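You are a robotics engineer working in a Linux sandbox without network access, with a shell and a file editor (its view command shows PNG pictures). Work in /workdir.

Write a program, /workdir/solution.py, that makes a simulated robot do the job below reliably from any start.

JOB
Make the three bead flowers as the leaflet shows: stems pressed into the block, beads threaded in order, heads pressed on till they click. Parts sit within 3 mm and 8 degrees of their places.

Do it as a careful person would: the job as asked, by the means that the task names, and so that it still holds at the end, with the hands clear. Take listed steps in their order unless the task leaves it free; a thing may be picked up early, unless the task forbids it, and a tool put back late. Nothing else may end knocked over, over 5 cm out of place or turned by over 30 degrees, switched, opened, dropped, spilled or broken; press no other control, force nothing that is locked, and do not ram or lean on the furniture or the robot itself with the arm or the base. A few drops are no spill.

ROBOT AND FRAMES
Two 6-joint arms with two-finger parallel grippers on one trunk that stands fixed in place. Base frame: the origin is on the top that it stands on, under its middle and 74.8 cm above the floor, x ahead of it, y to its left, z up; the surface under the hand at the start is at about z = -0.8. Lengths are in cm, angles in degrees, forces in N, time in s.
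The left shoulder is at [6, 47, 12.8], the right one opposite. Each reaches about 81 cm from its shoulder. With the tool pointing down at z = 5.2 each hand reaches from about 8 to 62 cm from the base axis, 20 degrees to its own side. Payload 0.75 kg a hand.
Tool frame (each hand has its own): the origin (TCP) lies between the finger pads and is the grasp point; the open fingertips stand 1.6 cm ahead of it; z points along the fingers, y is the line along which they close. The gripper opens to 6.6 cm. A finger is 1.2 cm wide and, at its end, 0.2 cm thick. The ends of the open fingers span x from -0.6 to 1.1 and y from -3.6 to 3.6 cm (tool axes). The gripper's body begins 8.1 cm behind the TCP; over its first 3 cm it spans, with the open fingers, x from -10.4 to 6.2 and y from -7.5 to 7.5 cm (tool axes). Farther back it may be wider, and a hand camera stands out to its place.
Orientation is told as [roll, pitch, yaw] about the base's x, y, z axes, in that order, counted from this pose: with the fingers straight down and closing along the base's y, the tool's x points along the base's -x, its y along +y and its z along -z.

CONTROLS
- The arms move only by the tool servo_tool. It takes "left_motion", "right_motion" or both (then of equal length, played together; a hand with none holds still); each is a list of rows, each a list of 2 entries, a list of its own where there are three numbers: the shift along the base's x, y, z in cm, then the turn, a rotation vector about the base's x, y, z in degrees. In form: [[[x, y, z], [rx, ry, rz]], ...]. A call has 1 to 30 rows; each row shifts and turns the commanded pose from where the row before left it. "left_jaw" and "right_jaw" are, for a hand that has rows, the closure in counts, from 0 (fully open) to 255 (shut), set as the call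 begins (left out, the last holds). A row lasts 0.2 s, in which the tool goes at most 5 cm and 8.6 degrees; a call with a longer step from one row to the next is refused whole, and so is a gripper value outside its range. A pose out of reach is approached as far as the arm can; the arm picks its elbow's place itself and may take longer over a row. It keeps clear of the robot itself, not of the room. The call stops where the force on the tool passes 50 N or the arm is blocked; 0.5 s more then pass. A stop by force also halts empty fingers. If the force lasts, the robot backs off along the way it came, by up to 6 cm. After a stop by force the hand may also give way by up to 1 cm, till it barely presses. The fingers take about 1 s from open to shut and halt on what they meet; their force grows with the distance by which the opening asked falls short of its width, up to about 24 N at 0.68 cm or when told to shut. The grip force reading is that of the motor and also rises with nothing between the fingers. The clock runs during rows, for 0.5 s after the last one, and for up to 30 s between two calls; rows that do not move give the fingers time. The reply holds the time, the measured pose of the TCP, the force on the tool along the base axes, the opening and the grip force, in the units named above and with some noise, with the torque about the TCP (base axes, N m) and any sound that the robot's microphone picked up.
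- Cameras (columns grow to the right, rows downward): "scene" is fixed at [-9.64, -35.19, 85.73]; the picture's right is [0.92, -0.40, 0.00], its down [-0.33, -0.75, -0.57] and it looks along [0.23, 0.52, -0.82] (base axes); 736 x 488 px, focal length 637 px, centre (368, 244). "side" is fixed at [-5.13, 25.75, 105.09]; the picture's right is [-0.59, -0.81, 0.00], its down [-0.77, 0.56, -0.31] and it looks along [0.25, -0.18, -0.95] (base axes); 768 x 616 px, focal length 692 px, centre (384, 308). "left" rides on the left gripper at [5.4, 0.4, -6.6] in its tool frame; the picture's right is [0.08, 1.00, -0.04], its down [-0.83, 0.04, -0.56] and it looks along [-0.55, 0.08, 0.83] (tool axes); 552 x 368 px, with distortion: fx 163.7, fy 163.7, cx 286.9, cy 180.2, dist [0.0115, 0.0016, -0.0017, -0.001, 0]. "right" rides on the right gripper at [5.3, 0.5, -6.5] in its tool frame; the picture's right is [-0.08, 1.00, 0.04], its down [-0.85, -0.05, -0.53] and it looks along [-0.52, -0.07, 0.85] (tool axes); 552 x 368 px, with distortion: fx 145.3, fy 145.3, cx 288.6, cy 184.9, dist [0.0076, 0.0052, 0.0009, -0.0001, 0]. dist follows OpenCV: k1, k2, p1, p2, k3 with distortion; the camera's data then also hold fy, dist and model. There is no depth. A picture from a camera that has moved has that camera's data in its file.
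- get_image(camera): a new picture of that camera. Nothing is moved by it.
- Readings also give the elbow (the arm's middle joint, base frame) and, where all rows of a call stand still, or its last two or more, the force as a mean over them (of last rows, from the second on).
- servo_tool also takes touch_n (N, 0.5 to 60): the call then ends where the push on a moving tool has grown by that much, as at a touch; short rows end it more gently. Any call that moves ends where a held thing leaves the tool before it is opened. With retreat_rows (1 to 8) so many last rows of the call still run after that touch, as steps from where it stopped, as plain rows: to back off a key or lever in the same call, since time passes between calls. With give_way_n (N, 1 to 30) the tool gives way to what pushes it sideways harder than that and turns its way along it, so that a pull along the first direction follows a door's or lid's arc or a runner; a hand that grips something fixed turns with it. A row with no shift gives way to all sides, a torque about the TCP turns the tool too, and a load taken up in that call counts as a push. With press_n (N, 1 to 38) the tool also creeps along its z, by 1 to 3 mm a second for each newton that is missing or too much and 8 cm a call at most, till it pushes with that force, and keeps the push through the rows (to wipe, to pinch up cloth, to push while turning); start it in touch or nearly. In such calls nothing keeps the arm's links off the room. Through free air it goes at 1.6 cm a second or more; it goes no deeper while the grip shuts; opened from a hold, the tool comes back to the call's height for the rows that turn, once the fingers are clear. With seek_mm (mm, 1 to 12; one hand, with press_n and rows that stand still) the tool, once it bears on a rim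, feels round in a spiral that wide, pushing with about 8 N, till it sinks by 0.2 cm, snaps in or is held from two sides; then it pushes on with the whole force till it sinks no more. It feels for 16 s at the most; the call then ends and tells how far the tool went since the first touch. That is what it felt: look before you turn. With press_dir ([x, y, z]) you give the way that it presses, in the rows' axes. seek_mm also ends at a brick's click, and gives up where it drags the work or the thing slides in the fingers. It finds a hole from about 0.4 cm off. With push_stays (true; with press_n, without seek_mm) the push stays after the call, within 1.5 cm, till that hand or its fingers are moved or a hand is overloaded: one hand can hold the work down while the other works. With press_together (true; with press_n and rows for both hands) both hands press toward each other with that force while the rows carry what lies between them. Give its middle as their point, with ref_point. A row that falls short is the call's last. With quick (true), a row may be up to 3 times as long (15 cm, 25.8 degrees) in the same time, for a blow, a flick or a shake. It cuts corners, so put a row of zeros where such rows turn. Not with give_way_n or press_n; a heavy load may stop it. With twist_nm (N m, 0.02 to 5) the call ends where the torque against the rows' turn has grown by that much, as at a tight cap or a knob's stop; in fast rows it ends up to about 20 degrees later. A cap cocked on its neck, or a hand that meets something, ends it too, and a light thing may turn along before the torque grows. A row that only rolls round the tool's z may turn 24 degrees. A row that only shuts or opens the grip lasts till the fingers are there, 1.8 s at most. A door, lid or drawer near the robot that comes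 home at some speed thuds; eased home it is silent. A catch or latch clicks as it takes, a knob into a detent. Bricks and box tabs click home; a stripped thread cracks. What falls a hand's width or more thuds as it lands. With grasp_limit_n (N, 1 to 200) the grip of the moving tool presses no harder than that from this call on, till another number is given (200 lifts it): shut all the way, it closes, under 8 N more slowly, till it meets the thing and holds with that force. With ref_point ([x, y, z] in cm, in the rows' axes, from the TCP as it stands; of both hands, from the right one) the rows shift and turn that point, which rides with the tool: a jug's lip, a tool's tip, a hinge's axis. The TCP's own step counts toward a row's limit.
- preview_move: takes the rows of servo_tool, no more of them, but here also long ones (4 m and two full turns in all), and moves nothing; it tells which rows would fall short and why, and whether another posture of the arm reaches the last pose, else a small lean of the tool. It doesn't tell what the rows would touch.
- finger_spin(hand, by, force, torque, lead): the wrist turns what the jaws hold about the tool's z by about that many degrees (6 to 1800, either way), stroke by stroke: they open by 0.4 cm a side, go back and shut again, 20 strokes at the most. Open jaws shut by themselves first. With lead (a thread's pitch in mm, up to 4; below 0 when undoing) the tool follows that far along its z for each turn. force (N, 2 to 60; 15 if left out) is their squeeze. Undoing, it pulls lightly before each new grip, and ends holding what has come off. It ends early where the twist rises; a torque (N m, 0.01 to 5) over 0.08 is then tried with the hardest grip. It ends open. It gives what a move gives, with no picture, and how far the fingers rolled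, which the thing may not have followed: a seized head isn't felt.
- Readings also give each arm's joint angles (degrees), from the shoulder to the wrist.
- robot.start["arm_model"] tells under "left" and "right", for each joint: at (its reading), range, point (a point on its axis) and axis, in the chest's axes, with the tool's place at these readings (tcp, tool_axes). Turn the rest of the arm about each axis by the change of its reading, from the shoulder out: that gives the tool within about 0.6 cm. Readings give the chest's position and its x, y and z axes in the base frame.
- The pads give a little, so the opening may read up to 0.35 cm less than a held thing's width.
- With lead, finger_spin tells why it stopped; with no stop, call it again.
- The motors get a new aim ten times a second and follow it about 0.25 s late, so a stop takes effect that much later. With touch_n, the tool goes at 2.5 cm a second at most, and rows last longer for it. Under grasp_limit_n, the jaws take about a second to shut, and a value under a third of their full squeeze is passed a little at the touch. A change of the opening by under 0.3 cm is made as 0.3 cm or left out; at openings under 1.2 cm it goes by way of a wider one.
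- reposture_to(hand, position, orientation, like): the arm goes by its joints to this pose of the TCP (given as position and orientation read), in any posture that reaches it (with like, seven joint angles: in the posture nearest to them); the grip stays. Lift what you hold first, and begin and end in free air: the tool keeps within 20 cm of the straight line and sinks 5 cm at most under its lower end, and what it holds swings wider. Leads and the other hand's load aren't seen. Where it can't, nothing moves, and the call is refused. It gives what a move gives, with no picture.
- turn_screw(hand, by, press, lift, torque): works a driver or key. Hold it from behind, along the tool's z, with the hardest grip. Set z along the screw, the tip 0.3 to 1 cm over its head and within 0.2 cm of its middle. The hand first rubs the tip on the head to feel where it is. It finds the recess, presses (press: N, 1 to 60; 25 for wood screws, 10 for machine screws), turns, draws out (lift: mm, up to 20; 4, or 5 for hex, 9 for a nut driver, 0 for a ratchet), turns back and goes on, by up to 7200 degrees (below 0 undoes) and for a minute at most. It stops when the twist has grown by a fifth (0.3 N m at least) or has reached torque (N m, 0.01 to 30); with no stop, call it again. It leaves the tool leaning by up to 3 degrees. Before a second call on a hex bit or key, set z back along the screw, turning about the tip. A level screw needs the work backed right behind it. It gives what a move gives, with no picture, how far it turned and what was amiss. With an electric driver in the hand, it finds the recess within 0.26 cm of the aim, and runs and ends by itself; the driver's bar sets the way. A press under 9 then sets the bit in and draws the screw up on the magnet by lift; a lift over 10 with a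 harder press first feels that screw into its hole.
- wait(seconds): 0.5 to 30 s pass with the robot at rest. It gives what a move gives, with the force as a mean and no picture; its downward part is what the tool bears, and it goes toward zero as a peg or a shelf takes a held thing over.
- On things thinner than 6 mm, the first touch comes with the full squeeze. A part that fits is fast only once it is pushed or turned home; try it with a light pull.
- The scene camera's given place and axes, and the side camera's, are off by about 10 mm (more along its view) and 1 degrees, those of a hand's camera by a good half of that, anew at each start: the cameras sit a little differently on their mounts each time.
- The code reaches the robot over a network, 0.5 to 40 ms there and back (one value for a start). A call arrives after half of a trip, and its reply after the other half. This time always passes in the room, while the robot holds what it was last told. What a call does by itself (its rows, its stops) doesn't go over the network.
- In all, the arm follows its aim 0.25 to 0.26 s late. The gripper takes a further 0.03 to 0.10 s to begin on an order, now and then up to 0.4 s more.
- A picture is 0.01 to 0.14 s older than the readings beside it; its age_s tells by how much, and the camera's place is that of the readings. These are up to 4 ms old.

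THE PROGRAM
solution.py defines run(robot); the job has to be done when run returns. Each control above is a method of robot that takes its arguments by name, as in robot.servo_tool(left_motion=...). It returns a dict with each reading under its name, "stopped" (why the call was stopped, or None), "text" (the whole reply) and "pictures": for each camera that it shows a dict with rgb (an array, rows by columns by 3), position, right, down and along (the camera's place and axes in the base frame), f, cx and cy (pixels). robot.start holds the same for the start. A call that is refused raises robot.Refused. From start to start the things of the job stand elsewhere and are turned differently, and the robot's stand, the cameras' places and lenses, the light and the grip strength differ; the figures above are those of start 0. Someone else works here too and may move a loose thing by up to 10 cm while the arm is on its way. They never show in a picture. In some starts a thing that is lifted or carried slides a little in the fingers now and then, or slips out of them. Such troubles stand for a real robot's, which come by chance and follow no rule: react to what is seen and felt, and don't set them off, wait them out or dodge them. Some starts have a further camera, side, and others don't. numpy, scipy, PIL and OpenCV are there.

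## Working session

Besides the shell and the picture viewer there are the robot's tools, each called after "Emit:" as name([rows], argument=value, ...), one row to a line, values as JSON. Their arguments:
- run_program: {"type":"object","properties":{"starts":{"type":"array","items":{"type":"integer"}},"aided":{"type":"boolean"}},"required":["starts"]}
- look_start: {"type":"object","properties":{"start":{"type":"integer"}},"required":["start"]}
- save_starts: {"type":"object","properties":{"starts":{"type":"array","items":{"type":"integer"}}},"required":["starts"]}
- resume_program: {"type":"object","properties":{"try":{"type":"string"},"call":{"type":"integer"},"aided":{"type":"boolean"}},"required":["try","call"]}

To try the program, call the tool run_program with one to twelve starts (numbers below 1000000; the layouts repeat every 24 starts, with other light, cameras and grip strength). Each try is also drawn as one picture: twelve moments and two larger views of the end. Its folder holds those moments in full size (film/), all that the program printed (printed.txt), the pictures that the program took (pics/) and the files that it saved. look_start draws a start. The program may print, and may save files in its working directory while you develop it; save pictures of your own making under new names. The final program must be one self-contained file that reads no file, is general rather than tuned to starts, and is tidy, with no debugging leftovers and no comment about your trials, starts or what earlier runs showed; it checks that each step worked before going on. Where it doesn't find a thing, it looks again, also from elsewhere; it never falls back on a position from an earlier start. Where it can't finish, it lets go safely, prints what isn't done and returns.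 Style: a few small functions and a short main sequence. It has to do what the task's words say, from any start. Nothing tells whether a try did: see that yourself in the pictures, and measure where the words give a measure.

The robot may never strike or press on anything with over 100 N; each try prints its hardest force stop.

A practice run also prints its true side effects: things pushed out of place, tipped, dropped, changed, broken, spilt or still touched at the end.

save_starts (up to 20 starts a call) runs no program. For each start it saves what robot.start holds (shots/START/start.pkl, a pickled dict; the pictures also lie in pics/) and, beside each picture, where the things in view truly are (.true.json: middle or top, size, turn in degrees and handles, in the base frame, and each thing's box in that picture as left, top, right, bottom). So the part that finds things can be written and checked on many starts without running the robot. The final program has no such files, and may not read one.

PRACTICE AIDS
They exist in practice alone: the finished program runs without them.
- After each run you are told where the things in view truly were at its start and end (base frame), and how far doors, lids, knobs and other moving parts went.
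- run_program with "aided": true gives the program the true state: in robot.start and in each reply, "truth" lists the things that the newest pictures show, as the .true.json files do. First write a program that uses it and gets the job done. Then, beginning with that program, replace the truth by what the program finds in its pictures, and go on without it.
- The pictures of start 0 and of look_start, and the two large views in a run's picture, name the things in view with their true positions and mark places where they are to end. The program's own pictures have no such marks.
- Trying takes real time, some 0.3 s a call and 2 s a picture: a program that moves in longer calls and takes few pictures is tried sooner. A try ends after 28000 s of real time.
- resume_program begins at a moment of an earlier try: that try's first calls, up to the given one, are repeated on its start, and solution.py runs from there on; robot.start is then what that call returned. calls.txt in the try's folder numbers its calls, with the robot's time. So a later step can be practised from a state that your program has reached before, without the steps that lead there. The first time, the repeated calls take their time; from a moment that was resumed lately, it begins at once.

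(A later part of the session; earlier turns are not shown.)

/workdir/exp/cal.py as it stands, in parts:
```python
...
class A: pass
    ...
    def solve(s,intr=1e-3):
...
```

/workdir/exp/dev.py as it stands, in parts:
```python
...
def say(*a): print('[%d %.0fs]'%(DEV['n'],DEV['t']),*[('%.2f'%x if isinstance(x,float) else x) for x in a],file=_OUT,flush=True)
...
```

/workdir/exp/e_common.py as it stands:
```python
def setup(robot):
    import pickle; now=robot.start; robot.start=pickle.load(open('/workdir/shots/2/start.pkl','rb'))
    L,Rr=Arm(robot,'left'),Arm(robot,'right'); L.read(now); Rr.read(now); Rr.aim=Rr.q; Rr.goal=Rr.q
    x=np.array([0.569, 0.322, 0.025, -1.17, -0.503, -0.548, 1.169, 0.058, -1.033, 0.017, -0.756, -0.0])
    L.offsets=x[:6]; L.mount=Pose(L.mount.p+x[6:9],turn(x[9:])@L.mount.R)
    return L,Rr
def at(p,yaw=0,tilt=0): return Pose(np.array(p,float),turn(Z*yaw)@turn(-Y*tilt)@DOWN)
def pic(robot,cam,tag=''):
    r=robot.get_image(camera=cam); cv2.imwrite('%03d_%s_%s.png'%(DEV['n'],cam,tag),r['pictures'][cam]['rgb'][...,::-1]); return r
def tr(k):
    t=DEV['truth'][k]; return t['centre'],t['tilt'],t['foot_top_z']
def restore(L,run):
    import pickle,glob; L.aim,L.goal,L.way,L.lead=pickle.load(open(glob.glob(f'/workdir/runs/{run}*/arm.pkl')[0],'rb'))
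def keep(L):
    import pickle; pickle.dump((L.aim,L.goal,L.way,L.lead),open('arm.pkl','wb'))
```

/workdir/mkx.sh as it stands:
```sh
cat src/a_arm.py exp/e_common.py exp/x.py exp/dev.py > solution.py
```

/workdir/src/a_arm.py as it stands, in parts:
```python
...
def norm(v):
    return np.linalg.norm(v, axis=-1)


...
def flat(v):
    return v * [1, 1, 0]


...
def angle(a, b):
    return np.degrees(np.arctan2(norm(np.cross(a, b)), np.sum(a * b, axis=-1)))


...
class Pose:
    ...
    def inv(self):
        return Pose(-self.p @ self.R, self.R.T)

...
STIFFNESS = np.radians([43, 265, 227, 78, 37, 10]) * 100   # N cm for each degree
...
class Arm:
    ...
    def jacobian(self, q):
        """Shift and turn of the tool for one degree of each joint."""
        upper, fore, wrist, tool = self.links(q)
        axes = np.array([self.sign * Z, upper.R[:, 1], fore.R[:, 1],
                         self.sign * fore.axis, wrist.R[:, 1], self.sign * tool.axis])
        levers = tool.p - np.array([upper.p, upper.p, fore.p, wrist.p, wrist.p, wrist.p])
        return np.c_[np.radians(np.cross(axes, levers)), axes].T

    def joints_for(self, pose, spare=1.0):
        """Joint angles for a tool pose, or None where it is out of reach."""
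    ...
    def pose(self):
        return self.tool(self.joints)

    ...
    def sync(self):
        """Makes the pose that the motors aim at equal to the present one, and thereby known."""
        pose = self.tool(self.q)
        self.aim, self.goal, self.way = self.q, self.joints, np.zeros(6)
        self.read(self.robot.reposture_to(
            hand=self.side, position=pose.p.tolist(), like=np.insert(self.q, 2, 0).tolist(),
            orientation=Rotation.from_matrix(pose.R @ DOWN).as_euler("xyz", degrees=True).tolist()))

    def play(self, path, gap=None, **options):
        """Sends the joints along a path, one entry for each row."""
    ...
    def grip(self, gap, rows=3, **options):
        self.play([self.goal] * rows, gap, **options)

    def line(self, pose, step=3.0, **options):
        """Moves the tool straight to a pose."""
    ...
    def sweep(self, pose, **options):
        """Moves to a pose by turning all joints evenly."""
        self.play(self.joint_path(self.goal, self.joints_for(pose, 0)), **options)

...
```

Emit:
resume_program(try="012_start2", call=56, aided=true)

```text
start 2: the program ran to its end; ended at 172 s after 91 calls; force stops 0; side effects: fl medium bead1 is still touched; picture: runs/014_start2/film.png
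truly, at the start (base frame, cm): flower block middle [29.8, 7.4, 1.2], turned 86.0 degrees; round bead middle [48.0, 35.5, 0.7], turned 52.0 degrees; disc bead middle [28.9, 23.5, 0.2], turned -7.0 degrees; round bead middle [30.6, -21.9, 0.7], turned 121.0 degrees; cube bead middle [38.8, 23.1, 0.6], turned 108.0 degrees; round bead middle [30.4, -11.5, 0.7], turned -14.0 degrees; barrel bead middle [16.7, 21.7, 0.9], turned -62.0 degrees; disc bead middle [21.3, 26.8, 0.2], turned 8.0 degrees; round bead middle [12.1, 11.6, 0.7], turned -12.0 degrees; barrel bead middle [8.4, 0.5, 0.9], turned -136.0 degrees; round bead middle [21.7, 13.3, 0.7], turned 90.0 degrees; cube bead middle [37.9, 13.2, 0.6], turned -154.0 degrees; round bead middle [12.8, -14.5, 0.7], turned 177.0 degrees; short stem middle [28.1, 45.8, 4.9], turned 124.0 degrees; forget-me-not head middle [40.0, 3.2, 1.1], turned 86.0 degrees; long stem middle [40.5, 42.9, 7.3], turned -103.0 degrees
truly, at the end (base frame, cm): flower block middle [29.8, 7.7, 1.2], turned 85.0 degrees; round bead middle [48.0, 35.5, 0.7], turned 52.0 degrees; disc bead middle [28.9, 23.5, 0.2], turned -7.0 degrees; round bead middle [30.6, -21.9, 0.7], turned 121.0 degrees; cube bead middle [38.8, 23.1, 0.6], turned 108.0 degrees; round bead middle [30.4, -11.5, 0.7], turned -14.0 degrees; barrel bead middle [16.7, 21.7, 0.9], turned -62.0 degrees; disc bead middle [21.3, 26.8, 0.2], turned 8.0 degrees; round bead middle [12.1, 11.6, 0.7], turned -12.0 degrees; barrel bead middle [8.4, 0.5, 0.9], turned -136.0 degrees; round bead middle [29.2, 0.0, 11.9], turned 91.0 degrees; cube bead middle [37.9, 13.2, 0.6], turned -154.0 degrees; round bead middle [12.8, -14.5, 0.7], turned 177.0 degrees; short stem middle [29.2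, 0.5, 5.3], turned 86.0 degrees; forget-me-not head middle [40.0, 3.2, 1.1], turned 86.0 degrees; long stem middle [40.4, 42.9, 7.3], turned -103.0 degrees
```

```bash
cd /workdir && cat runs/014*/out.txt | sed 's/array//; s/  */ /g' | awk '/miss/{print $3,$4,$5,$6,$7,$8,$9,$10,$11,$12,$13,$14;next}{print}'
```

```text
miss [0.12 0.02 0.08] [-0.12 0.02 0.12 0.59 -0.04 0. ] [
miss [ 0.02 0.1 -0.15] [ 0.09 0. -0.29 -0.06 0.11 0.01]
miss [ 0.02 -0. 0.11] [ 0.13 0.03 0.15 -0.27 -0.13 0.03]
[5 75s] (([0., 0., 0.]), -0.1) [-0.04 0.08 -0.24] ([29.2, 0.3, 10.8], 0, [9.8, 11.9]) [ 1.4 -1.2 0.8] ([29.3, 0.2, 5.3], 0) [29.8, 7.4, 1.2] 2.38
[6 76s] (([0., 0., 0.]), -0.4) [-0.01 0.02 -0.32] ([29.3, 0.2, 10.8], 0, [9.7, 11.8]) [ 0.9 -0.5 2.1] ([29.3, 0.2, 5.3], 0) [29.8, 7.4, 1.2] 2.38
[7 77s] (([0., 0., 0.]), -0.8) [-0.03 0.05 -0.78] ([29.2, 0.2, 10.3], 0, [9.2, 11.4]) [-0.2 0.5 0.3] ([29.3, 0.2, 5.3], 0) [29.8, 7.4, 1.2] 2.38
miss [ 0.08 -0.03 -0.05] [ 0.11 -0.05 -0.01 -0.12 0.17 -0.07]
miss [0.01 0. 0. ] [ 0. 0.06 -0.09 0.03 0.09 -0.07]
[11 82s] (([0.12, 0. , 0. ]), -0.1) [ 0.12 -0.03 -0.06] ([29.4, 0.2, 11.0], 0, [9.9, 12.1]) [ 0.3 -0.9 3.4] ([29.3, 0.2, 5.3], 0) [29.8, 7.4, 1.2] 2.38
[12 82s] (([0.12, 0. , 0. ]), -0.4) [ 0.11 0.01 -0.34] ([29.4, 0.2, 10.8], 0, [9.7, 11.9]) [ 0.6 -0.8 1.7] ([29.3, 0.2, 5.3], 0) [29.8, 7.4, 1.2] 2.38
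[13 83s] (([0.12, 0. , 0. ]), -0.8) [ 0.09 0.01 -0.75] ([29.4, 0.2, 10.3], 0, [9.2, 11.4]) [ 0.8 -0.7 1.7] ([29.3, 0.2, 5.3], 0) [29.8, 7.4, 1.2] 2.38
miss [0.18 0.09 0.39] [ 0.16 0.26 0.29 0.15 -0.33 -0.02] [
miss [0.15 0.05 0.37] [ 0.23 0.28 0.22 -0.13 -0.21 0.02] [-0.1
miss [-0.06 -0.07 -0. ] [ 0.2 0.24 -0.41 -0.7 0.5 -0.03]
[18 89s] (([-0.12, -0. , -0. ]), -0.1) [-0.03 0.02 -0.08] ([29.2, 0.2, 11.0], 0, [9.9, 12.1]) [ 2.1 -3.9 1.9] ([29.3, 0.2, 5.3], 0) [29.8, 7.4, 1.2] 2.38
[19 90s] (([-0.12, -0. , -0. ]), -0.4) [-0.03 0.04 -0.29] ([29.2, 0.2, 10.8], 0, [9.7, 11.9]) [ 1.8 -3. 1.8] ([29.3, 0.2, 5.3], 0) [29.8, 7.4, 1.2] 2.38
[20 91s] (([-0.12, -0. , -0. ]), -0.8) [-0.04 0.04 -0.75] ([29.2, 0.2, 10.4], 1, [9.3, 11.5]) [ 2. -3.6 1.2] ([29.3, 0.2, 5.3], 0) [29.8, 7.4, 1.2] 2.38
miss [-0.35 -0.18 -0.23] [-0.17 -0. -0.44 -0.64 0.48 0.07] [-0.1 -1.05
miss [-0.05 -0.08 0.01] [-0.18 -0.06 0.14 0.23 -0.01 0.05] [ 0.07
miss [-0.03 -0.01 -0.18] [-0.17 -0.09 -0.18 0.32 0.19 0.06] [ 0.07
[25 97s] (([0. , 0.12, 0. ]), -0.1) [ 0.03 0.12 -0.01] ([29.3, 0.3, 11.1], 1, [10.0, 12.2]) [ 1.1 -2.8 1.1] ([29.3, 0.2, 5.3], 0) [29.8, 7.4, 1.2] 2.38
[26 98s] (([0. , 0.12, 0. ]), -0.4) [ 0.06 0.08 -0.34] ([29.3, 0.3, 10.8], 1, [9.7, 11.9]) [ 0.7 -2.7 1.7] ([29.3, 0.2, 5.3], 0) [29.8, 7.4, 1.2] 2.38
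[27 99s] (([0. , 0.12, 0. ]), -0.8) [ 0.02 0.13 -0.64] ([29.3, 0.3, 10.5], 1, [9.4, 11.6]) [ 0.3 -0.3 1.6] ([29.3, 0.2, 5.3], 0) [29.8, 7.4, 1.2] 2.38
miss [ 0.19 0.07 -0.29] [ 0.07 -0.34 0.05 0.35 0.05 -0.08]
miss [ 0.06 0.08 -0.17] [ 0.08 -0.21 0.04 0.05 -0.14 -0.07]
miss [ 0.01 0.05 -0.1 ] [ 0.09 0.05 -0.27 -0.13 0.16
[32 105s] (([-0. , -0.12, -0. ]), -0.1) [-0.02 -0.09 -0.16] ([29.2, 0.1, 10.9], 0, [9.9, 12.0]) [ 0.3 -1.1 1.6] ([29.3, 0.2, 5.3], 0) [29.8, 7.5, 1.2] 2.38
[33 106s] (([-0. , -0.12, -0. ]), -0.4) [ 0.03 -0.14 -0.18] ([29.3, 0.0, 10.9], 0, [9.8, 12.0]) [ 1.4 -2.2 7. ] ([29.3, 0.2, 5.3], 1) [29.8, 7.5, 1.2] 2.38
[34 107s] (([-0. , -0.12, -0. ]), -0.8) [ 0.06 -0.25 -0.18] ([29.3, 0.0, 10.9], 1, [9.8, 12.0]) [ 0.9 -3.2 12.2] ([29.3, 0.1, 5.3], 1) [29.8, 7.5, 1.2] 2.38
miss [-0.02 0. 0.29] [ 0.01 0.13 0.33 -0.08 -0.38 0.08] [-0.
miss [-0.05 -0.11 -0.06] [-0. 0.11 -0.31 -0.24 0.5 0.03] [-0.02 -0.84
miss [-0.08 -0.02 0.05] [-0.06 0.13 -0.12 -0.07 0.07 -0. ] [-0.02
[39 113s] (([0.22, 0. , 0. ]), -0.1) [ 0.3 -0.04 -0.08] ([29.6, 0.2, 11.0], 0, [9.9, 12.1]) [ 2.1 -5.7 7.1] ([29.3, 0.2, 5.3], 1) [29.8, 7.5, 1.2] 2.38
[40 114s] (([0.22, 0. , 0. ]), -0.4) [ 0.33 -0.1 -0.09] ([29.6, 0.1, 11.0], 1, [9.9, 12.1]) [ 2.1 -4.5 10. ] ([29.3, 0.2, 5.3], 1) [29.8, 7.5, 1.2] 2.38
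[41 115s] (([0.22, 0. , 0. ]), -0.8) [ 0.33 -0.1 -0.1 ] ([29.6, 0.1, 11.0], 1, [9.9, 12.1]) [ 1.5 -3.6 9.8] ([29.3, 0.2, 5.3], 1) [29.8, 7.5, 1.2] 2.38
miss [ 0.09 -0.07 0.27] [ 0. 0.07 0.41 0.12 -0.18 -0.1
miss [ 0.04 0.1 -0.01] [ 0.06 0.09 -0.18 0.06 -0. -0.01]
miss [-0.04 0.13 -0.34] [ 0.06 0.09 -0.8 -0.11 0.48 -0. ]
[46 121s] (([-0.22, -0. , -0. ]), -0.1) [-0.16 -0.12 0.15] ([29.1, 0.1, 11.2], 0, [10.1, 12.3]) [ 2.3 -2.6 1. ] ([29.3, 0.2, 5.3], 0) [29.8, 7.5, 1.2] 2.38
[47 122s] (([-0.22, -0. , -0. ]), -0.4) [-0.13 -0.09 -0.16] ([29.2, 0.1, 10.9], 0, [9.9, 12.0]) [ 2.2 -3.5 3.2] ([29.3, 0.2, 5.3], 0) [29.8, 7.5, 1.2] 2.38
[48 123s] (([-0.22, -0. , -0. ]), -0.8) [-0.12 -0.03 -0.53] ([29.2, 0.2, 10.6], 0, [9.5, 11.6]) [ 3.1 -2. 2.9] ([29.2, 0.2, 5.3], 0) [29.8, 7.5, 1.2] 2.38
miss [-0.15 0.01 -0.23] [-0.08 0. -0.45 -0.15 0.27 0.23] [-0.02 -0.91
miss [-0.11 -0.11 -0.05] [-0.07 0.04 -0.16 -0.2 0.29 0.03] [ 0.06
miss [-0.04 0. -0.09] [-0.09 0.02 -0.2 0.13 0.16 0.02] [ 0.06
[53 129s] (([0. , 0.22, 0. ]), -0.1) [ 0.06 0.18 -0.03] ([29.3, 0.4, 11.1], 1, [10.0, 12.2]) [ 0.2 -2.6 1.6] ([29.2, 0.2, 5.3], 0) [29.8, 7.5, 1.2] 2.38
[54 130s] (([0. , 0.22, 0. ]), -0.4) [ 0.04 0.21 -0.4 ] ([29.3, 0.4, 10.7], 1, [9.6, 11.8]) [ 1.7 -4.3 2.4] ([29.3, 0.3, 5.3], 1) [29.8, 7.5, 1.2] 2.38
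[55 131s] (([0. , 0.22, 0. ]), -0.8) [ 0.04 0.17 -0.63] ([29.3, 0.4, 10.5], 1, [9.4, 11.6]) [ 0.5 -3. 1.5] ([29.3, 0.3, 5.3], 1) [29.8, 7.5, 1.2] 2.38
miss [ 0.16 0.07 -0.21] [ 0.1 -0.17 -0.09 0.22 0.13 -0.18]
miss [0.17 0.01 0.2 ] [ 0.1 -0.16 0.65 0.17 -0.5 -0.14]
miss [-0.05 -0.01 0.04] [ 0.09 -0.15 0.34 -0.36 -0.37 -0.14] [-0.04
[60 137s] (([-0. , -0.22, -0. ]), -0.1) [ 0.06 -0.25 0.02] ([29.4, -0.1, 11.1], 0, [10.0, 12.2]) [ 1.4 -2.1 6.9] ([29.2, 0.3, 5.3], 0) [29.8, 7.5, 1.2] 2.38
[61 138s] (([-0. , -0.22, -0. ]), -0.4) [ 0.11 -0.35 0.02] ([29.4, -0.1, 11.1], 0, [10.0, 12.2]) [ 1.8 -3.6 8.7] ([29.3, 0.2, 5.3], 1) [29.8, 7.5, 1.2] 2.38
[62 139s] (([-0. , -0.22, -0. ]), -0.8) [ 0.14 -0.39 0.01] ([29.4, -0.2, 11.1], 0, [10.0, 12.2]) [ 2.4 -3.2 11.9] ([29.3, 0.2, 5.3], 1) [29.8, 7.5, 1.2] 2.38
miss [-0.11 -0.06 -0.16] [-0.12 -0.37 0.34 -0.06 -0.29 0.12] [-0.04 -0.74
miss [-0.19 -0.06 -0.35] [-0.1 -0.35 -0.05 -0.28 0.02 0.13] [ 0.08
miss [-0.04 0.04 -0.2 ] [-0.13 -0.37 0.27 0.25 -0.38 0.1 ]
[67 145s] (([0.32, 0. , 0. ]), -0.1) [ 0.38 -0.08 -0.01] ([29.7, 0.1, 11.1], 2, [10.0, 12.2]) [ 1.5 -2.8 9.3] ([29.2, 0.3, 5.3], 0) [29.8, 7.5, 1.2] 2.38
[68 146s] (([0.32, 0. , 0. ]), -0.4) [ 0.42 -0.13 -0.02] ([29.7, 0.1, 11.1], 2, [10.0, 12.2]) [ 2.7 -3.5 11.6] ([29.2, 0.2, 5.3], 1) [29.8, 7.5, 1.2] 2.38
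[69 147s] (([0.32, 0. , 0. ]), -0.8) [ 0.46 -0.21 -0.04] ([29.7, 0.0, 11.1], 4, [9.9, 12.3]) [ 1.9 -2.7 14.2] ([29.3, 0.2, 5.3], 1) [29.8, 7.5, 1.2] 2.38
miss [0.42 0.2 0.4 ] [ 0.4 0.22 0.38 0.26 -0.44 -0.1
miss [0.31 0.2 0.07] [ 0.42 0.28 -0.36 -0.04 0.23 -0.08] [-0.32
miss [ 0.15 -0.1 0.33] [ 0.41 0.3 0.1 -0.75 0.26 -0.08]
[74 153s] (([-0.32, -0. , -0. ]), -0.1) [-0.36 -0.05 0.02] ([28.9, 0.1, 11.1], 5, [9.9, 12.4]) [ 2.4 -5.7 8.3] ([29.3, 0.2, 5.3], 1) [29.8, 7.5, 1.2] 2.38
[75 154s] (([-0.32, -0. , -0. ]), -0.4) [-0.32 -0.13 0.02] ([29.0, 0.1, 11.1], 4, [9.9, 12.3]) [ 1.5 -4. 9.8] ([29.3, 0.2, 5.3], 1) [29.8, 7.5, 1.2] 2.38
[76 155s] (([-0.32, -0. , -0. ]), -0.8) [-0.3 -0.15 0.01] ([29.0, 0.1, 11.1], 4, [9.9, 12.3]) [ 0.9 -3.2 11.7] ([29.3, 0.2, 5.3], 1) [29.8, 7.5, 1.2] 2.38
miss [-0.52 -0.29 -0.14] [-0.29 0.16 -0.56 -0.86 0.65 0.36] [-0.32 -0.6
miss [-0.26 -0.19 0.29] [-0.29 0.13 0.33 -0.16 -0.25 -0. ] [-0.03
miss [-0.02 0.05 0.01] [-0.31 0.15 -0.24 0.73 0.11 -0.13] [-0.03 -0.77
[81 161s] (([0. , 0.32, 0. ]), -0.1) [0.02 0.21 0.02] ([29.3, 0.4, 11.1], 5, [9.9, 12.3]) [ 3.6 -6.5 8.2] ([29.3, 0.2, 5.3], 1) [29.8, 7.5, 1.2] 2.38
[82 162s] (([0. , 0.32, 0. ]), -0.4) [ 0.01 0.25 -0.44] ([29.3, 0.4, 10.7], 5, [9.4, 11.9]) [ 1. -4.5 1.1] ([29.2, 0.4, 5.3], 1) [29.8, 7.5, 1.2] 2.38
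[83 163s] (([0. , 0.32, 0. ]), -0.8) [ 0.03 0.24 -0.72] ([29.3, 0.4, 10.4], 5, [9.2, 11.6]) [ 1.3 -4.1 2.1] ([29.2, 0.3, 5.3], 1) [29.8, 7.5, 1.2] 2.38
miss [ 0.34 0.12 -0.03] [ 0.14 -0.37 0.59 0.61 -0.46 -0.25]
miss [ 0.1 0.04 -0.48] [ 0.13 -0.26 -0.46 -0.06 0.52 0.07]
miss [0.03 0.03 0.06] [ 0.13 -0.19 0.45 -0.2 -0.47 0.06] [-0.17
[88 169s] (([-0. , -0.32, -0. ]), -0.1) [-0.02 -0.4 -0.01] ([29.3, -0.2, 11.1], 4, [9.9, 12.3]) [ 0.7 -1.8 6.2] ([29.2, 0.4, 5.3], 0) [29.8, 7.7, 1.2] 2.38
[89 170s] (([-0. , -0.32, -0. ]), -0.4) [ 0.05 -0.5 -0.04] ([29.3, -0.3, 11.1], 4, [9.9, 12.3]) [ 2.8 -3. 10. ] ([29.2, 0.4, 5.3], 1) [29.8, 7.7, 1.2] 2.38
[90 171s] (([-0. , -0.32, -0. ]), -0.8) [ 0.07 -0.53 -0.04] ([29.3, -0.3, 11.1], 4, [9.9, 12.3]) [ 2. -3.7 12.9] ([29.2, 0.4, 5.3], 1) [29.8, 7.7, 1.2] 2.38
[91 172s] real time 127.58 cpu 0.72
```

```bash
cd /workdir
cat > exp/x.py <<'E'
def run(robot):
    L,Rr=setup(robot)
    restore(L,'012')
    L.lead=-np.array([0,.9,.25,0,.15,0])
    h0=at([29.3,0.2,16],-50); L.line(h0)
    rng=np.random.default_rng(0)
    def mode(name,f):
        E=[]
        for k in range(9):
            h=h0+rng.uniform(-.3,.3,3); q=lambda d,r=0:L.joints_for(h+d*Z,0)+np.array([0,0,0,0,0,r])
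            L.play(f(q)); E.append(np.r_[L.pose.p-h.p,L.joints-q(0)])
        E=np.array(E[1:]); say(name,'mean',E.mean(0),'sd',E.std(0))
    w=np.array([1,0,0,1,0,1.])
    mode('old',lambda q:[q(.7),q(.7),q(.35),q(0)])
    mode('.7',lambda q:[q(.7),q(.7),q(0)])
    mode('1.5',lambda q:[q(1.5),q(1.5),q(0)])
    mode('roll',lambda q:[q(.7,8),q(.7,8),q(.35,4),q(0)])
    mode('all',lambda q:[q(.7)+.6*w,q(.7)+.6*w,q(.35)+.3*w,q(0)])
    mode('all fast',lambda q:[q(1.5)+w,q(1.5)+w,q(0)])
    mode('all hold',lambda q:[q(.7)+.6*w,q(.7)+.6*w,q(.35)+.3*w,q(0),q(0),q(0),q(0),q(0)])
    v=np.array([1,-1,-1,1,1,1.])
    mode('joint',lambda q:[q(0)+v,q(0)+v,q(0)])
    mode('joint slow',lambda q:[q(0)+v*k for k in (1,1,.8,.6,.4,.2,0)])
E
sh mkx.sh
```

```text
(no output)
```

Emit:
resume_program(try="012_start2", call=56)

```text
start 2: the program crashed; ended at 105 s after 31 calls; force stops 0; side effects: fl medium bead1 is still touched; picture: runs/015_start2/film.png
truly, at the start (base frame, cm): flower block middle [29.8, 7.4, 1.2], turned 86.0 degrees; round bead middle [48.0, 35.5, 0.7], turned 52.0 degrees; disc bead middle [28.9, 23.5, 0.2], turned -7.0 degrees; round bead middle [30.6, -21.9, 0.7], turned 121.0 degrees; cube bead middle [38.8, 23.1, 0.6], turned 108.0 degrees; round bead middle [30.4, -11.5, 0.7], turned -14.0 degrees; barrel bead middle [16.7, 21.7, 0.9], turned -62.0 degrees; disc bead middle [21.3, 26.8, 0.2], turned 8.0 degrees; round bead middle [12.1, 11.6, 0.7], turned -12.0 degrees; barrel bead middle [8.4, 0.5, 0.9], turned -136.0 degrees; round bead middle [21.7, 13.3, 0.7], turned 90.0 degrees; cube bead middle [37.9, 13.2, 0.6], turned -154.0 degrees; round bead middle [12.8, -14.5, 0.7], turned 177.0 degrees; short stem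 middle [28.1, 45.8, 4.9], turned 124.0 degrees; forget-me-not head middle [40.0, 3.2, 1.1], turned 86.0 degrees; long stem middle [40.5, 42.9, 7.3], turned -103.0 degrees
truly, at the end (base frame, cm): flower block middle [29.8, 7.4, 1.2], turned 86.0 degrees; round bead middle [48.0, 35.5, 0.7], turned 52.0 degrees; disc bead middle [28.9, 23.5, 0.2], turned -7.0 degrees; round bead middle [30.6, -21.9, 0.7], turned 121.0 degrees; cube bead middle [38.8, 23.1, 0.6], turned 108.0 degrees; round bead middle [30.4, -11.5, 0.7], turned -14.0 degrees; barrel bead middle [16.7, 21.7, 0.9], turned -62.0 degrees; disc bead middle [21.3, 26.8, 0.2], turned 8.0 degrees; round bead middle [12.1, 11.6, 0.7], turned -12.0 degrees; barrel bead middle [8.4, 0.5, 0.9], turned -136.0 degrees; round bead middle [29.0, 0.4, 14.4], turned 91.0 degrees; cube bead middle [37.9, 13.2, 0.6], turned -154.0 degrees; round bead middle [12.8, -14.5, 0.7], turned 177.0 degrees; short stem middle [29.3, 0.2, 5.3], turned 86.0 degrees; forget-me-not head middle [40.0, 3.2, 1.1], turned 86.0 degrees; long stem middle [40.4, 42.9, 7.3], turned -103.0 degrees
Traceback (most recent call last):
  File "solution.py", line 307, in run
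    try: _run(Logged(robot))
         ~~~~^^^^^^^^^^^^^^^
  File "solution.py", line 276, in run
    mode('roll',lambda q:[q(.7,8),q(.7,8),q(.35,4),q(0)])
    ~~~~^^^^^^^^^^^^^^^^^^^^^^^^^^^^^^^^^^^^^^^^^^^^^^^^^
  File "solution.py", line 270, in mode
    L.play(f(q)); E.append(np.r_[L.pose.p-h.p,L.joints-q(0)])
    ~~~~~~^^^^^^
  File "solution.py", line 190, in play
    reply = self.robot.servo_tool(**{f"{self.side}_motion": rows}, **options)
  File "solution.py", line 298, in call
    r=getattr(s._r,name)(**k); DEV['n']+=1; s._keep(name,k,r)
Refused: row 1 steps farther than a row can; nothing moved
```

```bash
cd /workdir && cat runs/015*/out.txt
```

```text
[10 82s] old mean [-0.03  0.04 -0.31  0.04  0.14  0.35 -0.08 -0.15 -0.11] sd [0.09 0.04 0.35 0.12 0.4  0.17 0.14 0.12 0.13]
[19 92s] .7 mean [-0.07  0.05 -0.4   0.07  0.06  0.67 -0.07 -0.37 -0.09] sd [0.04 0.04 0.31 0.05 0.35 0.38 0.08 0.3  0.1 ]
[28 102s] 1.5 mean [-0.04  0.11 -0.33 -0.02 -0.14  0.87 -0.   -0.47 -0.09] sd [0.03 0.03 0.27 0.04 0.15 0.32 0.06 0.24 0.1 ]
[30 105s] Traceback (most recent call last):
  File "solution.py", line 307, in run
    try: _run(Logged(robot))
         ~~~~^^^^^^^^^^^^^^^
  File "solution.py", line 276, in run
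    mode('roll',lambda q:[q(.7,8),q(.7,8),q(.35,4),q(0)])
    ~~~~^^^^^^^^^^^^^^^^^^^^^^^^^^^^^^^^^^^^^^^^^^^^^^^^^
  File "solution.py", line 270, in mode
    L.play(f(q)); E.append(np.r_[L.pose.p-h.p,L.joints-q(0)])
    ~~~~~~^^^^^^
  File "solution.py", line 190, in play
    reply = self.robot.servo_tool(**{f"{self.side}_motion": rows}, **options)
  File "solution.py", line 298, in call
    r=getattr(s._r,name)(**k); DEV['n']+=1; s._keep(name,k,r)
           ~~~~~~~~~~~~^^
Refused: row 1 steps farther than a row can; nothing moved

[30 105s] real time 35.93 cpu 0.50
```

```bash
cd /workdir && cat > exp/x.py <<'E'
def run(robot):
    L,Rr=setup(robot)
    restore(L,'012')
    L.lead=-np.array([0,.9,.25,0,.15,0])
    h0=at([29.3,0.2,16],-50); L.line(h0)
    rng=np.random.default_rng(0)
    def mode(name,f,raw=False):
        E=[]
        for k in range(8):
            h=h0+rng.uniform(-.3,.3,3); q=lambda d,r=0:L.joints_for(h+d*Z,0)+np.array([0,0,0,0,0,r])
            L.play(f(q)); E.append(np.r_[L.pose.p-h.p,L.joints-q(0)])
            if raw: say(h.p-h0.p,E[-1],L.way,L.q-L.aim,q(.7)-q(0))
        E=np.array(E[1:]); say(name,'mean',E.mean(0),'sd',E.std(0))
    w=np.array([1,0,0,1,0,1.])
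    mode('old',lambda q:[q(.7),q(.7),q(.35),q(0)],True)
    mode('roll',lambda q:[q(.7,6),q(.7,6),q(.35,3),q(0)])
    v=np.array([1,-1,-1,1,1,1.])
    mode('joint',lambda q:[q(0)+v,q(0)+v,q(0)],True)
    mode('joint slow',lambda q:[q(0)+v*k for k in (1,1,.8,.6,.4,.2,0)])
    mode('joint small',lambda q:[q(0)+v*k for k in (.5,.5,.25,0)])
    mode('joint hold',lambda q:[q(0)+v*k for k in (.5,.5,.25,0,0,0,0)])
E
sh mkx.sh
```

```text
(no output)
```

Emit:
resume_program(try="012_start2", call=56)

```text
start 2: the program ran to its end; ended at 142 s after 49 calls; force stops 0; side effects: fl medium bead1 is still touched; picture: runs/016_start2/film.png
truly, at the start (base frame, cm): flower block middle [29.8, 7.4, 1.2], turned 86.0 degrees; round bead middle [48.0, 35.5, 0.7], turned 52.0 degrees; disc bead middle [28.9, 23.5, 0.2], turned -7.0 degrees; round bead middle [30.6, -21.9, 0.7], turned 121.0 degrees; cube bead middle [38.8, 23.1, 0.6], turned 108.0 degrees; round bead middle [30.4, -11.5, 0.7], turned -14.0 degrees; barrel bead middle [16.7, 21.7, 0.9], turned -62.0 degrees; disc bead middle [21.3, 26.8, 0.2], turned 8.0 degrees; round bead middle [12.1, 11.6, 0.7], turned -12.0 degrees; barrel bead middle [8.4, 0.5, 0.9], turned -136.0 degrees; round bead middle [21.7, 13.3, 0.7], turned 90.0 degrees; cube bead middle [37.9, 13.2, 0.6], turned -154.0 degrees; round bead middle [12.8, -14.5, 0.7], turned 177.0 degrees; short stem middle [28.1, 45.8, 4.9], turned 124.0 degrees; forget-me-not head middle [40.0, 3.2, 1.1], turned 86.0 degrees; long stem middle [40.5, 42.9, 7.3], turned -103.0 degrees
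truly, at the end (base frame, cm): flower block middle [29.8, 7.4, 1.2], turned 86.0 degrees; round bead middle [48.0, 35.5, 0.7], turned 52.0 degrees; disc bead middle [28.9, 23.5, 0.2], turned -7.0 degrees; round bead middle [30.6, -21.9, 0.7], turned 121.0 degrees; cube bead middle [38.8, 23.1, 0.6], turned 108.0 degrees; round bead middle [30.4, -11.5, 0.7], turned -14.0 degrees; barrel bead middle [16.7, 21.7, 0.9], turned -62.0 degrees; disc bead middle [21.3, 26.8, 0.2], turned 8.0 degrees; round bead middle [12.1, 11.6, 0.7], turned -12.0 degrees; barrel bead middle [8.4, 0.5, 0.9], turned -136.0 degrees; round bead middle [29.0, 0.6, 14.2], turned 91.0 degrees; cube bead middle [37.9, 13.2, 0.6], turned -154.0 degrees; round bead middle [12.8, -14.5, 0.7], turned 177.0 degrees; short stem middle [29.3, 0.2, 5.3], turned 86.0 degrees; forget-me-not head middle [40.0, 3.2, 1.1], turned 86.0 degrees; long stem middle [40.4, 42.9, 7.3], turned -103.0 degrees
```

```bash
cd /workdir && cat runs/016*/out.txt
```

```text
[2 71s] [ 0.08 -0.14 -0.28] [ 0.    0.09 -0.28 -0.12 -0.13  0.77  0.2  -0.49 -0.05] [ 0.67 -1.    1.   -1.   -1.    0.67] [-0.35  1.22  0.72  0.25 -0.24 -0.12] [ 0.    0.19 -1.67  0.    1.49 -0.  ]
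[3 72s] [-0.29  0.19  0.25] [ 0.01 -0.   -0.72 -0.02  0.72  0.13  0.03 -0.04 -0.16] [ 1. -1.  1. -1. -1.  1.] [-0.37  2.07  0.08  0.08  0.21 -0.26] [ 0.    0.19 -1.67  0.    1.48  0.  ]
[4 74s] [0.06 0.14 0.03] [-0.02  0.05 -0.37 -0.02  0.17  0.4   0.03 -0.18  0.1 ] [-1. -1.  1. -1. -1. -1.] [0.33 1.52 0.35 0.08 0.07 0.2 ] [ 0.    0.19 -1.67  0.    1.48 -0.  ]
[5 75s] [ 0.26  0.19 -0.3 ] [ 0.08  0.05 -0.31 -0.12  0.13  0.37  0.05 -0.28  0.05] [-1. -1.  1. -1. -1. -1.] [ 0.23  1.48  0.32  0.1  -0.03  0.15] [ 0.    0.16 -1.63  0.    1.46 -0.  ]
[6 76s] [ 0.21 -0.28  0.14] [-0.04  0.06  0.05  0.   -0.19  0.24  0.03 -0.01 -0.2 ] [ 1. -1.  1. -1. -1.  1.] [-0.35  1.16  0.19  0.08  0.24 -0.3 ] [ 0.    0.25 -1.79  0.    1.54  0.  ]
[7 78s] [-0.19  0.22  0.02] [ 0.02  0.04 -0.77 -0.05  0.65  0.34  0.03 -0.14 -0.33] [ 1. -1.  1. -1. -1.  1.] [-0.4   2.    0.29  0.08  0.11 -0.43] [ 0.    0.17 -1.64  0.    1.47 -0.  ]
[8 79s] [-0.12 -0.05 -0.28] [-0.06  0.04 -0.22  0.02 -0.09  0.58  0.05 -0.35 -0.22] [ 1. -1.  1. -1. -1.  1.] [-0.33  1.26  0.53  0.1  -0.1  -0.32] [ 0.    0.17 -1.64  0.    1.47  0.  ]
[9 80s] [-0.23  0.1   0.09] [-0.07  0.04 -0.44  0.04  0.28  0.35  0.03 -0.08 -0.17] [ 1. -1.  1. -1. -1.  1.] [-0.31  1.63  0.3   0.08  0.17 -0.27] [ 0.    0.18 -1.66  0.    1.48  0.  ]
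[9 80s] old mean [-0.01  0.04 -0.4  -0.02  0.24  0.34  0.04 -0.16 -0.13] sd [0.05 0.02 0.26 0.05 0.32 0.13 0.01 0.12 0.14]
[17 91s] roll mean [-0.08  0.04 -0.42  0.07 -0.04  0.86 -0.03 -0.55  0.27] sd [0.02 0.02 0.19 0.03 0.15 0.25 0.05 0.19 0.16]
[18 92s] [-0.25  0.2   0.17] [ 0.02  0.05 -0.1  -0.08  0.    0.2   0.1  -0.06  0.09] [-1.  1.  1. -1. -1. -1.] [0.27 0.45 0.15 0.15 0.19 0.19] [ 0.    0.18 -1.66  0.    1.48  0.  ]
[19 94s] [-0.16  0.23 -0.26] [-0.12  0.06 -0.25  0.08 -0.33  1.05  0.02 -0.72  0.4 ] [-1.  1.  1. -1. -1. -1.] [ 0.43  0.12  1.    0.07 -0.47  0.5 ] [ 0.    0.15 -1.59  0.    1.45  0.  ]
[20 95s] [-0.1  -0.21 -0.03] [-0.05  0.16 -0.15 -0.12 -0.53  1.22  0.24 -0.69  0.24] [-1.  1.  1. -1. -1. -1.] [ 0.23 -0.08  1.17  0.29 -0.44  0.34] [ 0.    0.21 -1.71  0.    1.5   0.  ]
[21 96s] [ 0.18 -0.16 -0.27] [-0.05  0.16 -0.09 -0.08 -0.46  0.99  0.13 -0.47  0.46] [-1.  1.  1. -1. -1. -1.] [ 0.27 -0.01  0.94  0.18 -0.22  0.56] [ 0.    0.2  -1.69  0.    1.49  0.  ]
[22 97s] [-0.06 -0.18 -0.25] [-0.    0.2  -0.12 -0.1  -0.42  0.95 -0.   -0.4   0.37] [-1.  1.  1. -1. -1. -1.] [ 0.25  0.03  0.9   0.05 -0.15  0.47] [ 0.    0.19 -1.67  0.    1.49  0.  ]
[23 98s] [ 0.05 -0.12  0.1 ] [-0.06  0.21 -0.34 -0.1  -0.58  1.68  0.14 -0.96  0.44] [-1.  1.  1. -1. -1. -1.] [ 0.25 -0.13  1.63  0.19 -0.71  0.54] [ 0.    0.22 -1.73  0.    1.51  0.  ]
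[24 99s] [-0.18  0.27 -0.08] [-0.06  0.18  0.01 -0.11 -0.54  0.91  0.23 -0.38  0.46] [-1.  1.  1. -1. -1. -1.] [ 0.24 -0.09  0.86  0.28 -0.13  0.56] [ 0.    0.16 -1.61  0.    1.46 -0.  ]
[25 100s] [-0.24  0.08  0.26] [-0.07  0.07 -0.04  0.03 -0.47  0.88  0.01 -0.58  0.26] [-1.  1.  1. -1. -1. -1.] [ 0.38 -0.02  0.83  0.06 -0.33  0.36] [ 0.    0.2  -1.69  0.    1.49  0.  ]
[25 100s] joint mean [-0.06  0.15 -0.14 -0.06 -0.47  1.1   0.11 -0.6   0.38] sd [0.03 0.06 0.11 0.07 0.08 0.26 0.09 0.19 0.08]
[33 116s] joint slow mean [-0.15  0.07 -0.23  0.1  -0.38  1.1   0.02 -0.67  0.2 ] sd [0.02 0.04 0.06 0.06 0.08 0.13 0.11 0.17 0.09]
[41 127s] joint small mean [-0.09  0.08 -0.41 -0.02 -0.29  1.3   0.18 -0.88  0.21] sd [0.05 0.04 0.12 0.07 0.19 0.18 0.07 0.19 0.09]
[49 142s] joint hold mean [-0.09  0.09 -0.45 -0.02 -0.24  1.28  0.16 -0.85  0.22] sd [0.05 0.06 0.24 0.04 0.36 0.27 0.06 0.15 0.11]
[49 142s] real time 72.56 cpu 0.64
```

```bash
cd /workdir && cat > exp/x.py <<'E'
def run(robot):
    L,Rr=setup(robot)
    restore(L,'012')
    L.line(at([29.3,0.2,17],-50))
    point=np.array([0,0,2.])
    for P,yaw,tilt in (([29.3,0.2,15],-50,0),([30,15,19],-20,0),([25,25,14],-80,0),([38,8,19],-50,15)):
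      for name,roll,step in (('plain',0,.4),('roll',1.5,.4),('small',0,.25)):
        L.lead=-np.array([0,.9,.25,0,.15,0])
        h=at(P,yaw,tilt); L.sweep(h+np.array([-2,2,3.])); L.line(h+(6*step)*Z)
        E=[]
        for k in range(5,-3,-1):
            g=h+step*k*Z; L.play([L.joints_for(g,0)+[0,0,0,0,0,roll*k]])
            miss=g(point)-L.pose(point); E.append(miss)
            if k>0:
                J=L.jacobian(L.joints); M=J[:3]+np.cross(np.radians(J[3:].T),g.R@point).T
                L.lead[3:5]+=np.linalg.solve(M[:2,3:5],miss[:2])*(1 if k==5 else .7)
        E=np.array(E); say(P,name,norm(E[:,:2]),E[:,2],angle(L.pose.axis,h.axis))
E
sh mkx.sh
```

```text
(no output)
```

Emit:
resume_program(try="012_start2", call=56)

```text
start 2: the program ran to its end; ended at 164 s after 121 calls; force stops 0; side effects: fl medium bead1 is still touched; picture: runs/017_start2/film.png
truly, at the start (base frame, cm): flower block middle [29.8, 7.4, 1.2], turned 86.0 degrees; round bead middle [48.0, 35.5, 0.7], turned 52.0 degrees; disc bead middle [28.9, 23.5, 0.2], turned -7.0 degrees; round bead middle [30.6, -21.9, 0.7], turned 121.0 degrees; cube bead middle [38.8, 23.1, 0.6], turned 108.0 degrees; round bead middle [30.4, -11.5, 0.7], turned -14.0 degrees; barrel bead middle [16.7, 21.7, 0.9], turned -62.0 degrees; disc bead middle [21.3, 26.8, 0.2], turned 8.0 degrees; round bead middle [12.1, 11.6, 0.7], turned -12.0 degrees; barrel bead middle [8.4, 0.5, 0.9], turned -136.0 degrees; round bead middle [21.7, 13.3, 0.7], turned 90.0 degrees; cube bead middle [37.9, 13.2, 0.6], turned -154.0 degrees; round bead middle [12.8, -14.5, 0.7], turned 177.0 degrees; short stem middle [28.1, 45.8, 4.9], turned 124.0 degrees; forget-me-not head middle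 [40.0, 3.2, 1.1], turned 86.0 degrees; long stem middle [40.5, 42.9, 7.3], turned -103.0 degrees
truly, at the end (base frame, cm): flower block middle [29.8, 7.4, 1.2], turned 86.0 degrees; round bead middle [48.0, 35.5, 0.7], turned 52.0 degrees; disc bead middle [28.9, 23.5, 0.2], turned -7.0 degrees; round bead middle [30.6, -21.9, 0.7], turned 121.0 degrees; cube bead middle [38.8, 23.1, 0.6], turned 108.0 degrees; round bead middle [30.4, -11.5, 0.7], turned -14.0 degrees; barrel bead middle [16.7, 21.7, 0.9], turned -62.0 degrees; disc bead middle [21.3, 26.8, 0.2], turned 8.0 degrees; round bead middle [12.1, 11.6, 0.7], turned -12.0 degrees; barrel bead middle [8.4, 0.5, 0.9], turned -136.0 degrees; round bead middle [38.0, 8.0, 17.5], turned 89.0 degrees; cube bead middle [37.9, 13.2, 0.6], turned -154.0 degrees; round bead middle [12.8, -14.5, 0.7], turned 177.0 degrees; short stem middle [29.3, 0.2, 5.3], turned 86.0 degrees; forget-me-not head middle [40.0, 3.2, 1.1], turned 86.0 degrees; long stem middle [40.4, 42.9, 7.3], turned -103.0 degrees
```

```bash
cd /workdir && cat runs/017*/out.txt
```

```text
[11 77s] [29.3, 0.2, 15] plain [0.21 0.11 0.02 0.03 0.04 0.07 0.01 0.04] [0.4  0.68 0.62 0.84 0.71 0.81 0.77 0.76] 0.85
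[21 85s] [29.3, 0.2, 15] roll [0.24 0.1  0.11 0.07 0.07 0.03 0.03 0.03] [0.45 0.51 0.69 0.82 0.4  0.8  0.48 0.58] 0.78
[31 93s] [29.3, 0.2, 15] small [0.17 0.02 0.03 0.06 0.08 0.   0.09 0.08] [0.16 0.1  0.15 0.36 0.41 0.19 0.1  0.14] 0.34
[41 101s] [30, 15, 19] plain [0.12 0.09 0.11 0.09 0.06 0.06 0.03 0.04] [ 0.11  0.05 -0.04  0.03 -0.04  0.02 -0.01 -0.03] 0.63
[51 109s] [30, 15, 19] roll [0.14 0.03 0.05 0.05 0.05 0.02 0.02 0.03] [0.05 0.14 0.11 0.08 0.02 0.15 0.01 0.02] 0.25
[61 116s] [30, 15, 19] small [0.1  0.04 0.07 0.07 0.01 0.03 0.06 0.06] [ 0.07  0.04  0.    0.08  0.03 -0.05  0.02  0.04] 0.29
[71 125s] [25, 25, 14] plain [0.14 0.07 0.09 0.05 0.04 0.03 0.1  0.05] [-0.02 -0.04 -0.04  0.1  -0.04 -0.06 -0.07 -0.01] 0.80
[81 133s] [25, 25, 14] roll [0.13 0.01 0.02 0.03 0.11 0.02 0.05 0.04] [ 0.02 -0.   -0.05 -0.01 -0.06 -0.07 -0.03  0.03] 0.52
[91 140s] [25, 25, 14] small [0.1  0.09 0.08 0.04 0.07 0.03 0.03 0.06] [-0.02 -0.02 -0.02 -0.02 -0.08 -0.01 -0.02 -0.04] 0.51
[101 149s] [38, 8, 19] plain [0.03 0.04 0.01 0.01 0.03 0.05 0.01 0.05] [0.01 0.16 0.38 0.3  0.36 0.38 0.15 0.16] 0.04
[111 156s] [38, 8, 19] roll [0.09 0.07 0.03 0.01 0.05 0.07 0.02 0.01] [-0.03  0.14 -0.01  0.01 -0.03  0.09  0.12  0.07] 0.29
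[121 164s] [38, 8, 19] small [0.02 0.03 0.08 0.01 0.05 0.09 0.05 0.02] [ 0.07 -0.01  0.23  0.07  0.18  0.23  0.07  0.12] 0.10
[121 164s] real time 96.81 cpu 0.73
```

```bash
cd /workdir
cat >> exp/e_common.py <<'E'
def push(L,pose,f,rows=2):
    q=L.joints_for(pose,0); q=q+np.degrees(L.jacobian(q)[:3].T@(-f*Z))/STIFFNESS
    L.play(list(np.linspace(L.goal,q,rows+1)[1:]))
def glide(L,h,point=np.zeros(3),n=4,step=.4):
    L.lead=-np.array([0,.025*norm(flat(h.p-L.shoulder)),.25,0,.15,0])
    L.line(h+n*step*Z)
    for k in range(n-1,-1,-1):
        g=h+step*k*Z; L.play([L.joints_for(g,0)])
        miss=g(point)-L.pose(point); say('    miss',miss)
        J=L.jacobian(L.joints); M=J[:3]+np.cross(np.radians(J[3:].T),g.R@point).T
        L.lead[3:5]+=np.linalg.solve(M[:2,3:5],miss[:2])*.7
        L.lead+=np.linalg.solve(J,[0,0,.5*miss[2],0,0,0])
E
cat > exp/x.py <<'E'
def run(robot):
    L,Rr=setup(robot)
    restore(L,'012'); Rr.sync()
    top=np.array([29.3,0.15,10.0])
    mouth=np.array([0.1,-0.09,0.88+1.1])
    h=at([0,0,0],-50); h=h+(top-h(mouth))
    rep=lambda t,k=10:say(t,L.pose(mouth)-top,tr(k),L.force,tr(13)[:2],tr(0)[0],L.gap)
    L.grip(0,grasp_limit_n=200); L.line(h+3*Z); glide(L,h+.3*Z,mouth)
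    for dz in (-.2,-.7,-2.5):
        L.line(h+dz*Z,.5); rep(dz)
    pic(robot,'left','thr'); L.grip(3.6); rep('open'); L.line(h+3*Z); pic(robot,'left','done'); rep('up')
    g=at([40,3.2,2.6],-50,12); L.sweep(g+14*Z,gap=6.6); L.line(g+5*Z); pic(robot,'left','head'); glide(L,g); pic(robot,'left','head'); L.grip(0); say(L.gap,tr(14))
    L.line(g+14*Z); pic(robot,'left','held'); c=L.pose.inv(tr(14)[0]); say(L.gap,tr(14),c); mouth=L.pose.inv(np.array(tr(14)[0])-1.5*Z)
    L.sweep(at([26,8,27],-20))
    Rr.sweep(at([23,0,19],70,70)); pic(robot,'right','under')
    Rr.sweep(at([32,-42,24]))
    h=at([0,0,0],-50,12); h=h+(top-h(mouth))
    L.sweep(h+4*Z)
    glide(L,h+.4*Z,mouth); pic(robot,'left','over'); rep('over',14); say(mouth)
    for dz in (-.1,-.5,-.9):
        L.line(h+dz*Z,.5); rep(dz,14)
        if L.force[2]>6: break
    for f in (5,8,12,16,20,25,30):
        push(L,h+(L.pose(mouth)-top)*Z,f); rep(f,14)
        if tr(14)[1]>15: break
    push(L,h+(L.pose(mouth)-top)*Z,0,4); rep(0,14)
    L.grip(6.6); L.line(h+4*Z); pic(robot,'left','done'); rep('up',14)
    keep(L)
E
sh mkx.sh
```

```text
(no output)
```

Emit:
resume_program(try="012_start2", call=56, aided=true)

```text
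start 2: the program crashed; ended at 92 s after 28 calls; force stops 0; side effects: fl short head is still touched; picture: runs/018_start2/film.png
truly, at the start (base frame, cm): flower block middle [29.8, 7.4, 1.2], turned 86.0 degrees; round bead middle [48.0, 35.5, 0.7], turned 52.0 degrees; disc bead middle [28.9, 23.5, 0.2], turned -7.0 degrees; round bead middle [30.6, -21.9, 0.7], turned 121.0 degrees; cube bead middle [38.8, 23.1, 0.6], turned 108.0 degrees; round bead middle [30.4, -11.5, 0.7], turned -14.0 degrees; barrel bead middle [16.7, 21.7, 0.9], turned -62.0 degrees; disc bead middle [21.3, 26.8, 0.2], turned 8.0 degrees; round bead middle [12.1, 11.6, 0.7], turned -12.0 degrees; barrel bead middle [8.4, 0.5, 0.9], turned -136.0 degrees; round bead middle [21.7, 13.3, 0.7], turned 90.0 degrees; cube bead middle [37.9, 13.2, 0.6], turned -154.0 degrees; round bead middle [12.8, -14.5, 0.7], turned 177.0 degrees; short stem middle [28.1, 45.8, 4.9], turned 124.0 degrees; forget-me-not head middle [40.0, 3.2, 1.1], turned 86.0 degrees; long stem middle [40.5, 42.9, 7.3], turned -103.0 degrees
truly, at the end (base frame, cm): flower block middle [29.8, 7.4, 1.2], turned 86.0 degrees; round bead middle [48.0, 35.5, 0.7], turned 52.0 degrees; disc bead middle [28.9, 23.5, 0.2], turned -7.0 degrees; round bead middle [30.6, -21.9, 0.7], turned 121.0 degrees; cube bead middle [38.8, 23.1, 0.6], turned 108.0 degrees; round bead middle [30.4, -11.5, 0.7], turned -14.0 degrees; barrel bead middle [16.7, 21.7, 0.9], turned -62.0 degrees; disc bead middle [21.3, 26.8, 0.2], turned 8.0 degrees; round bead middle [12.1, 11.6, 0.7], turned -12.0 degrees; barrel bead middle [8.4, 0.5, 0.9], turned -136.0 degrees; round bead middle [29.3, 0.2, 4.0], turned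 106.0 degrees; cube bead middle [37.9, 13.2, 0.6], turned -154.0 degrees; round bead middle [12.8, -14.5, 0.7], turned 177.0 degrees; short stem middle [29.3, 0.2, 5.3], turned 86.0 degrees; forget-me-not head middle [25.2, 7.7, 25.4], turned 113.0 degrees; long stem middle [40.4, 42.9, 7.3], turned -103.0 degrees
Traceback (most recent call last):
  File "solution.py", line 324, in run
    try: _run(Logged(robot))
         ~~~~^^^^^^^^^^^^^^^
  File "solution.py", line 286, in run
    Rr.sweep(at([23,0,19],70,70)); pic(robot,'right','under')
    ~~~~~~~~^^^^^^^^^^^^^^^^^^^^^
  File "solution.py", line 215, in sweep
    self.play(self.joint_path(self.goal, self.joints_for(pose, 0)), **options)
              ~~~~~~~~~~~~~~~^^^^^^^^^^^^^^^^^^^^^^^^^^^^^^^^^^^^^
  File "solution.py", line 209, in joint_path
    poses = [self.tool(q) for q in np.linspace(start, end, 9)]
                                   ~~~~~~~~~~~^^^^^^^^^^^^^^^
TypeError: unsupported operand type(s) for -: 'NoneType' and 'float'
```

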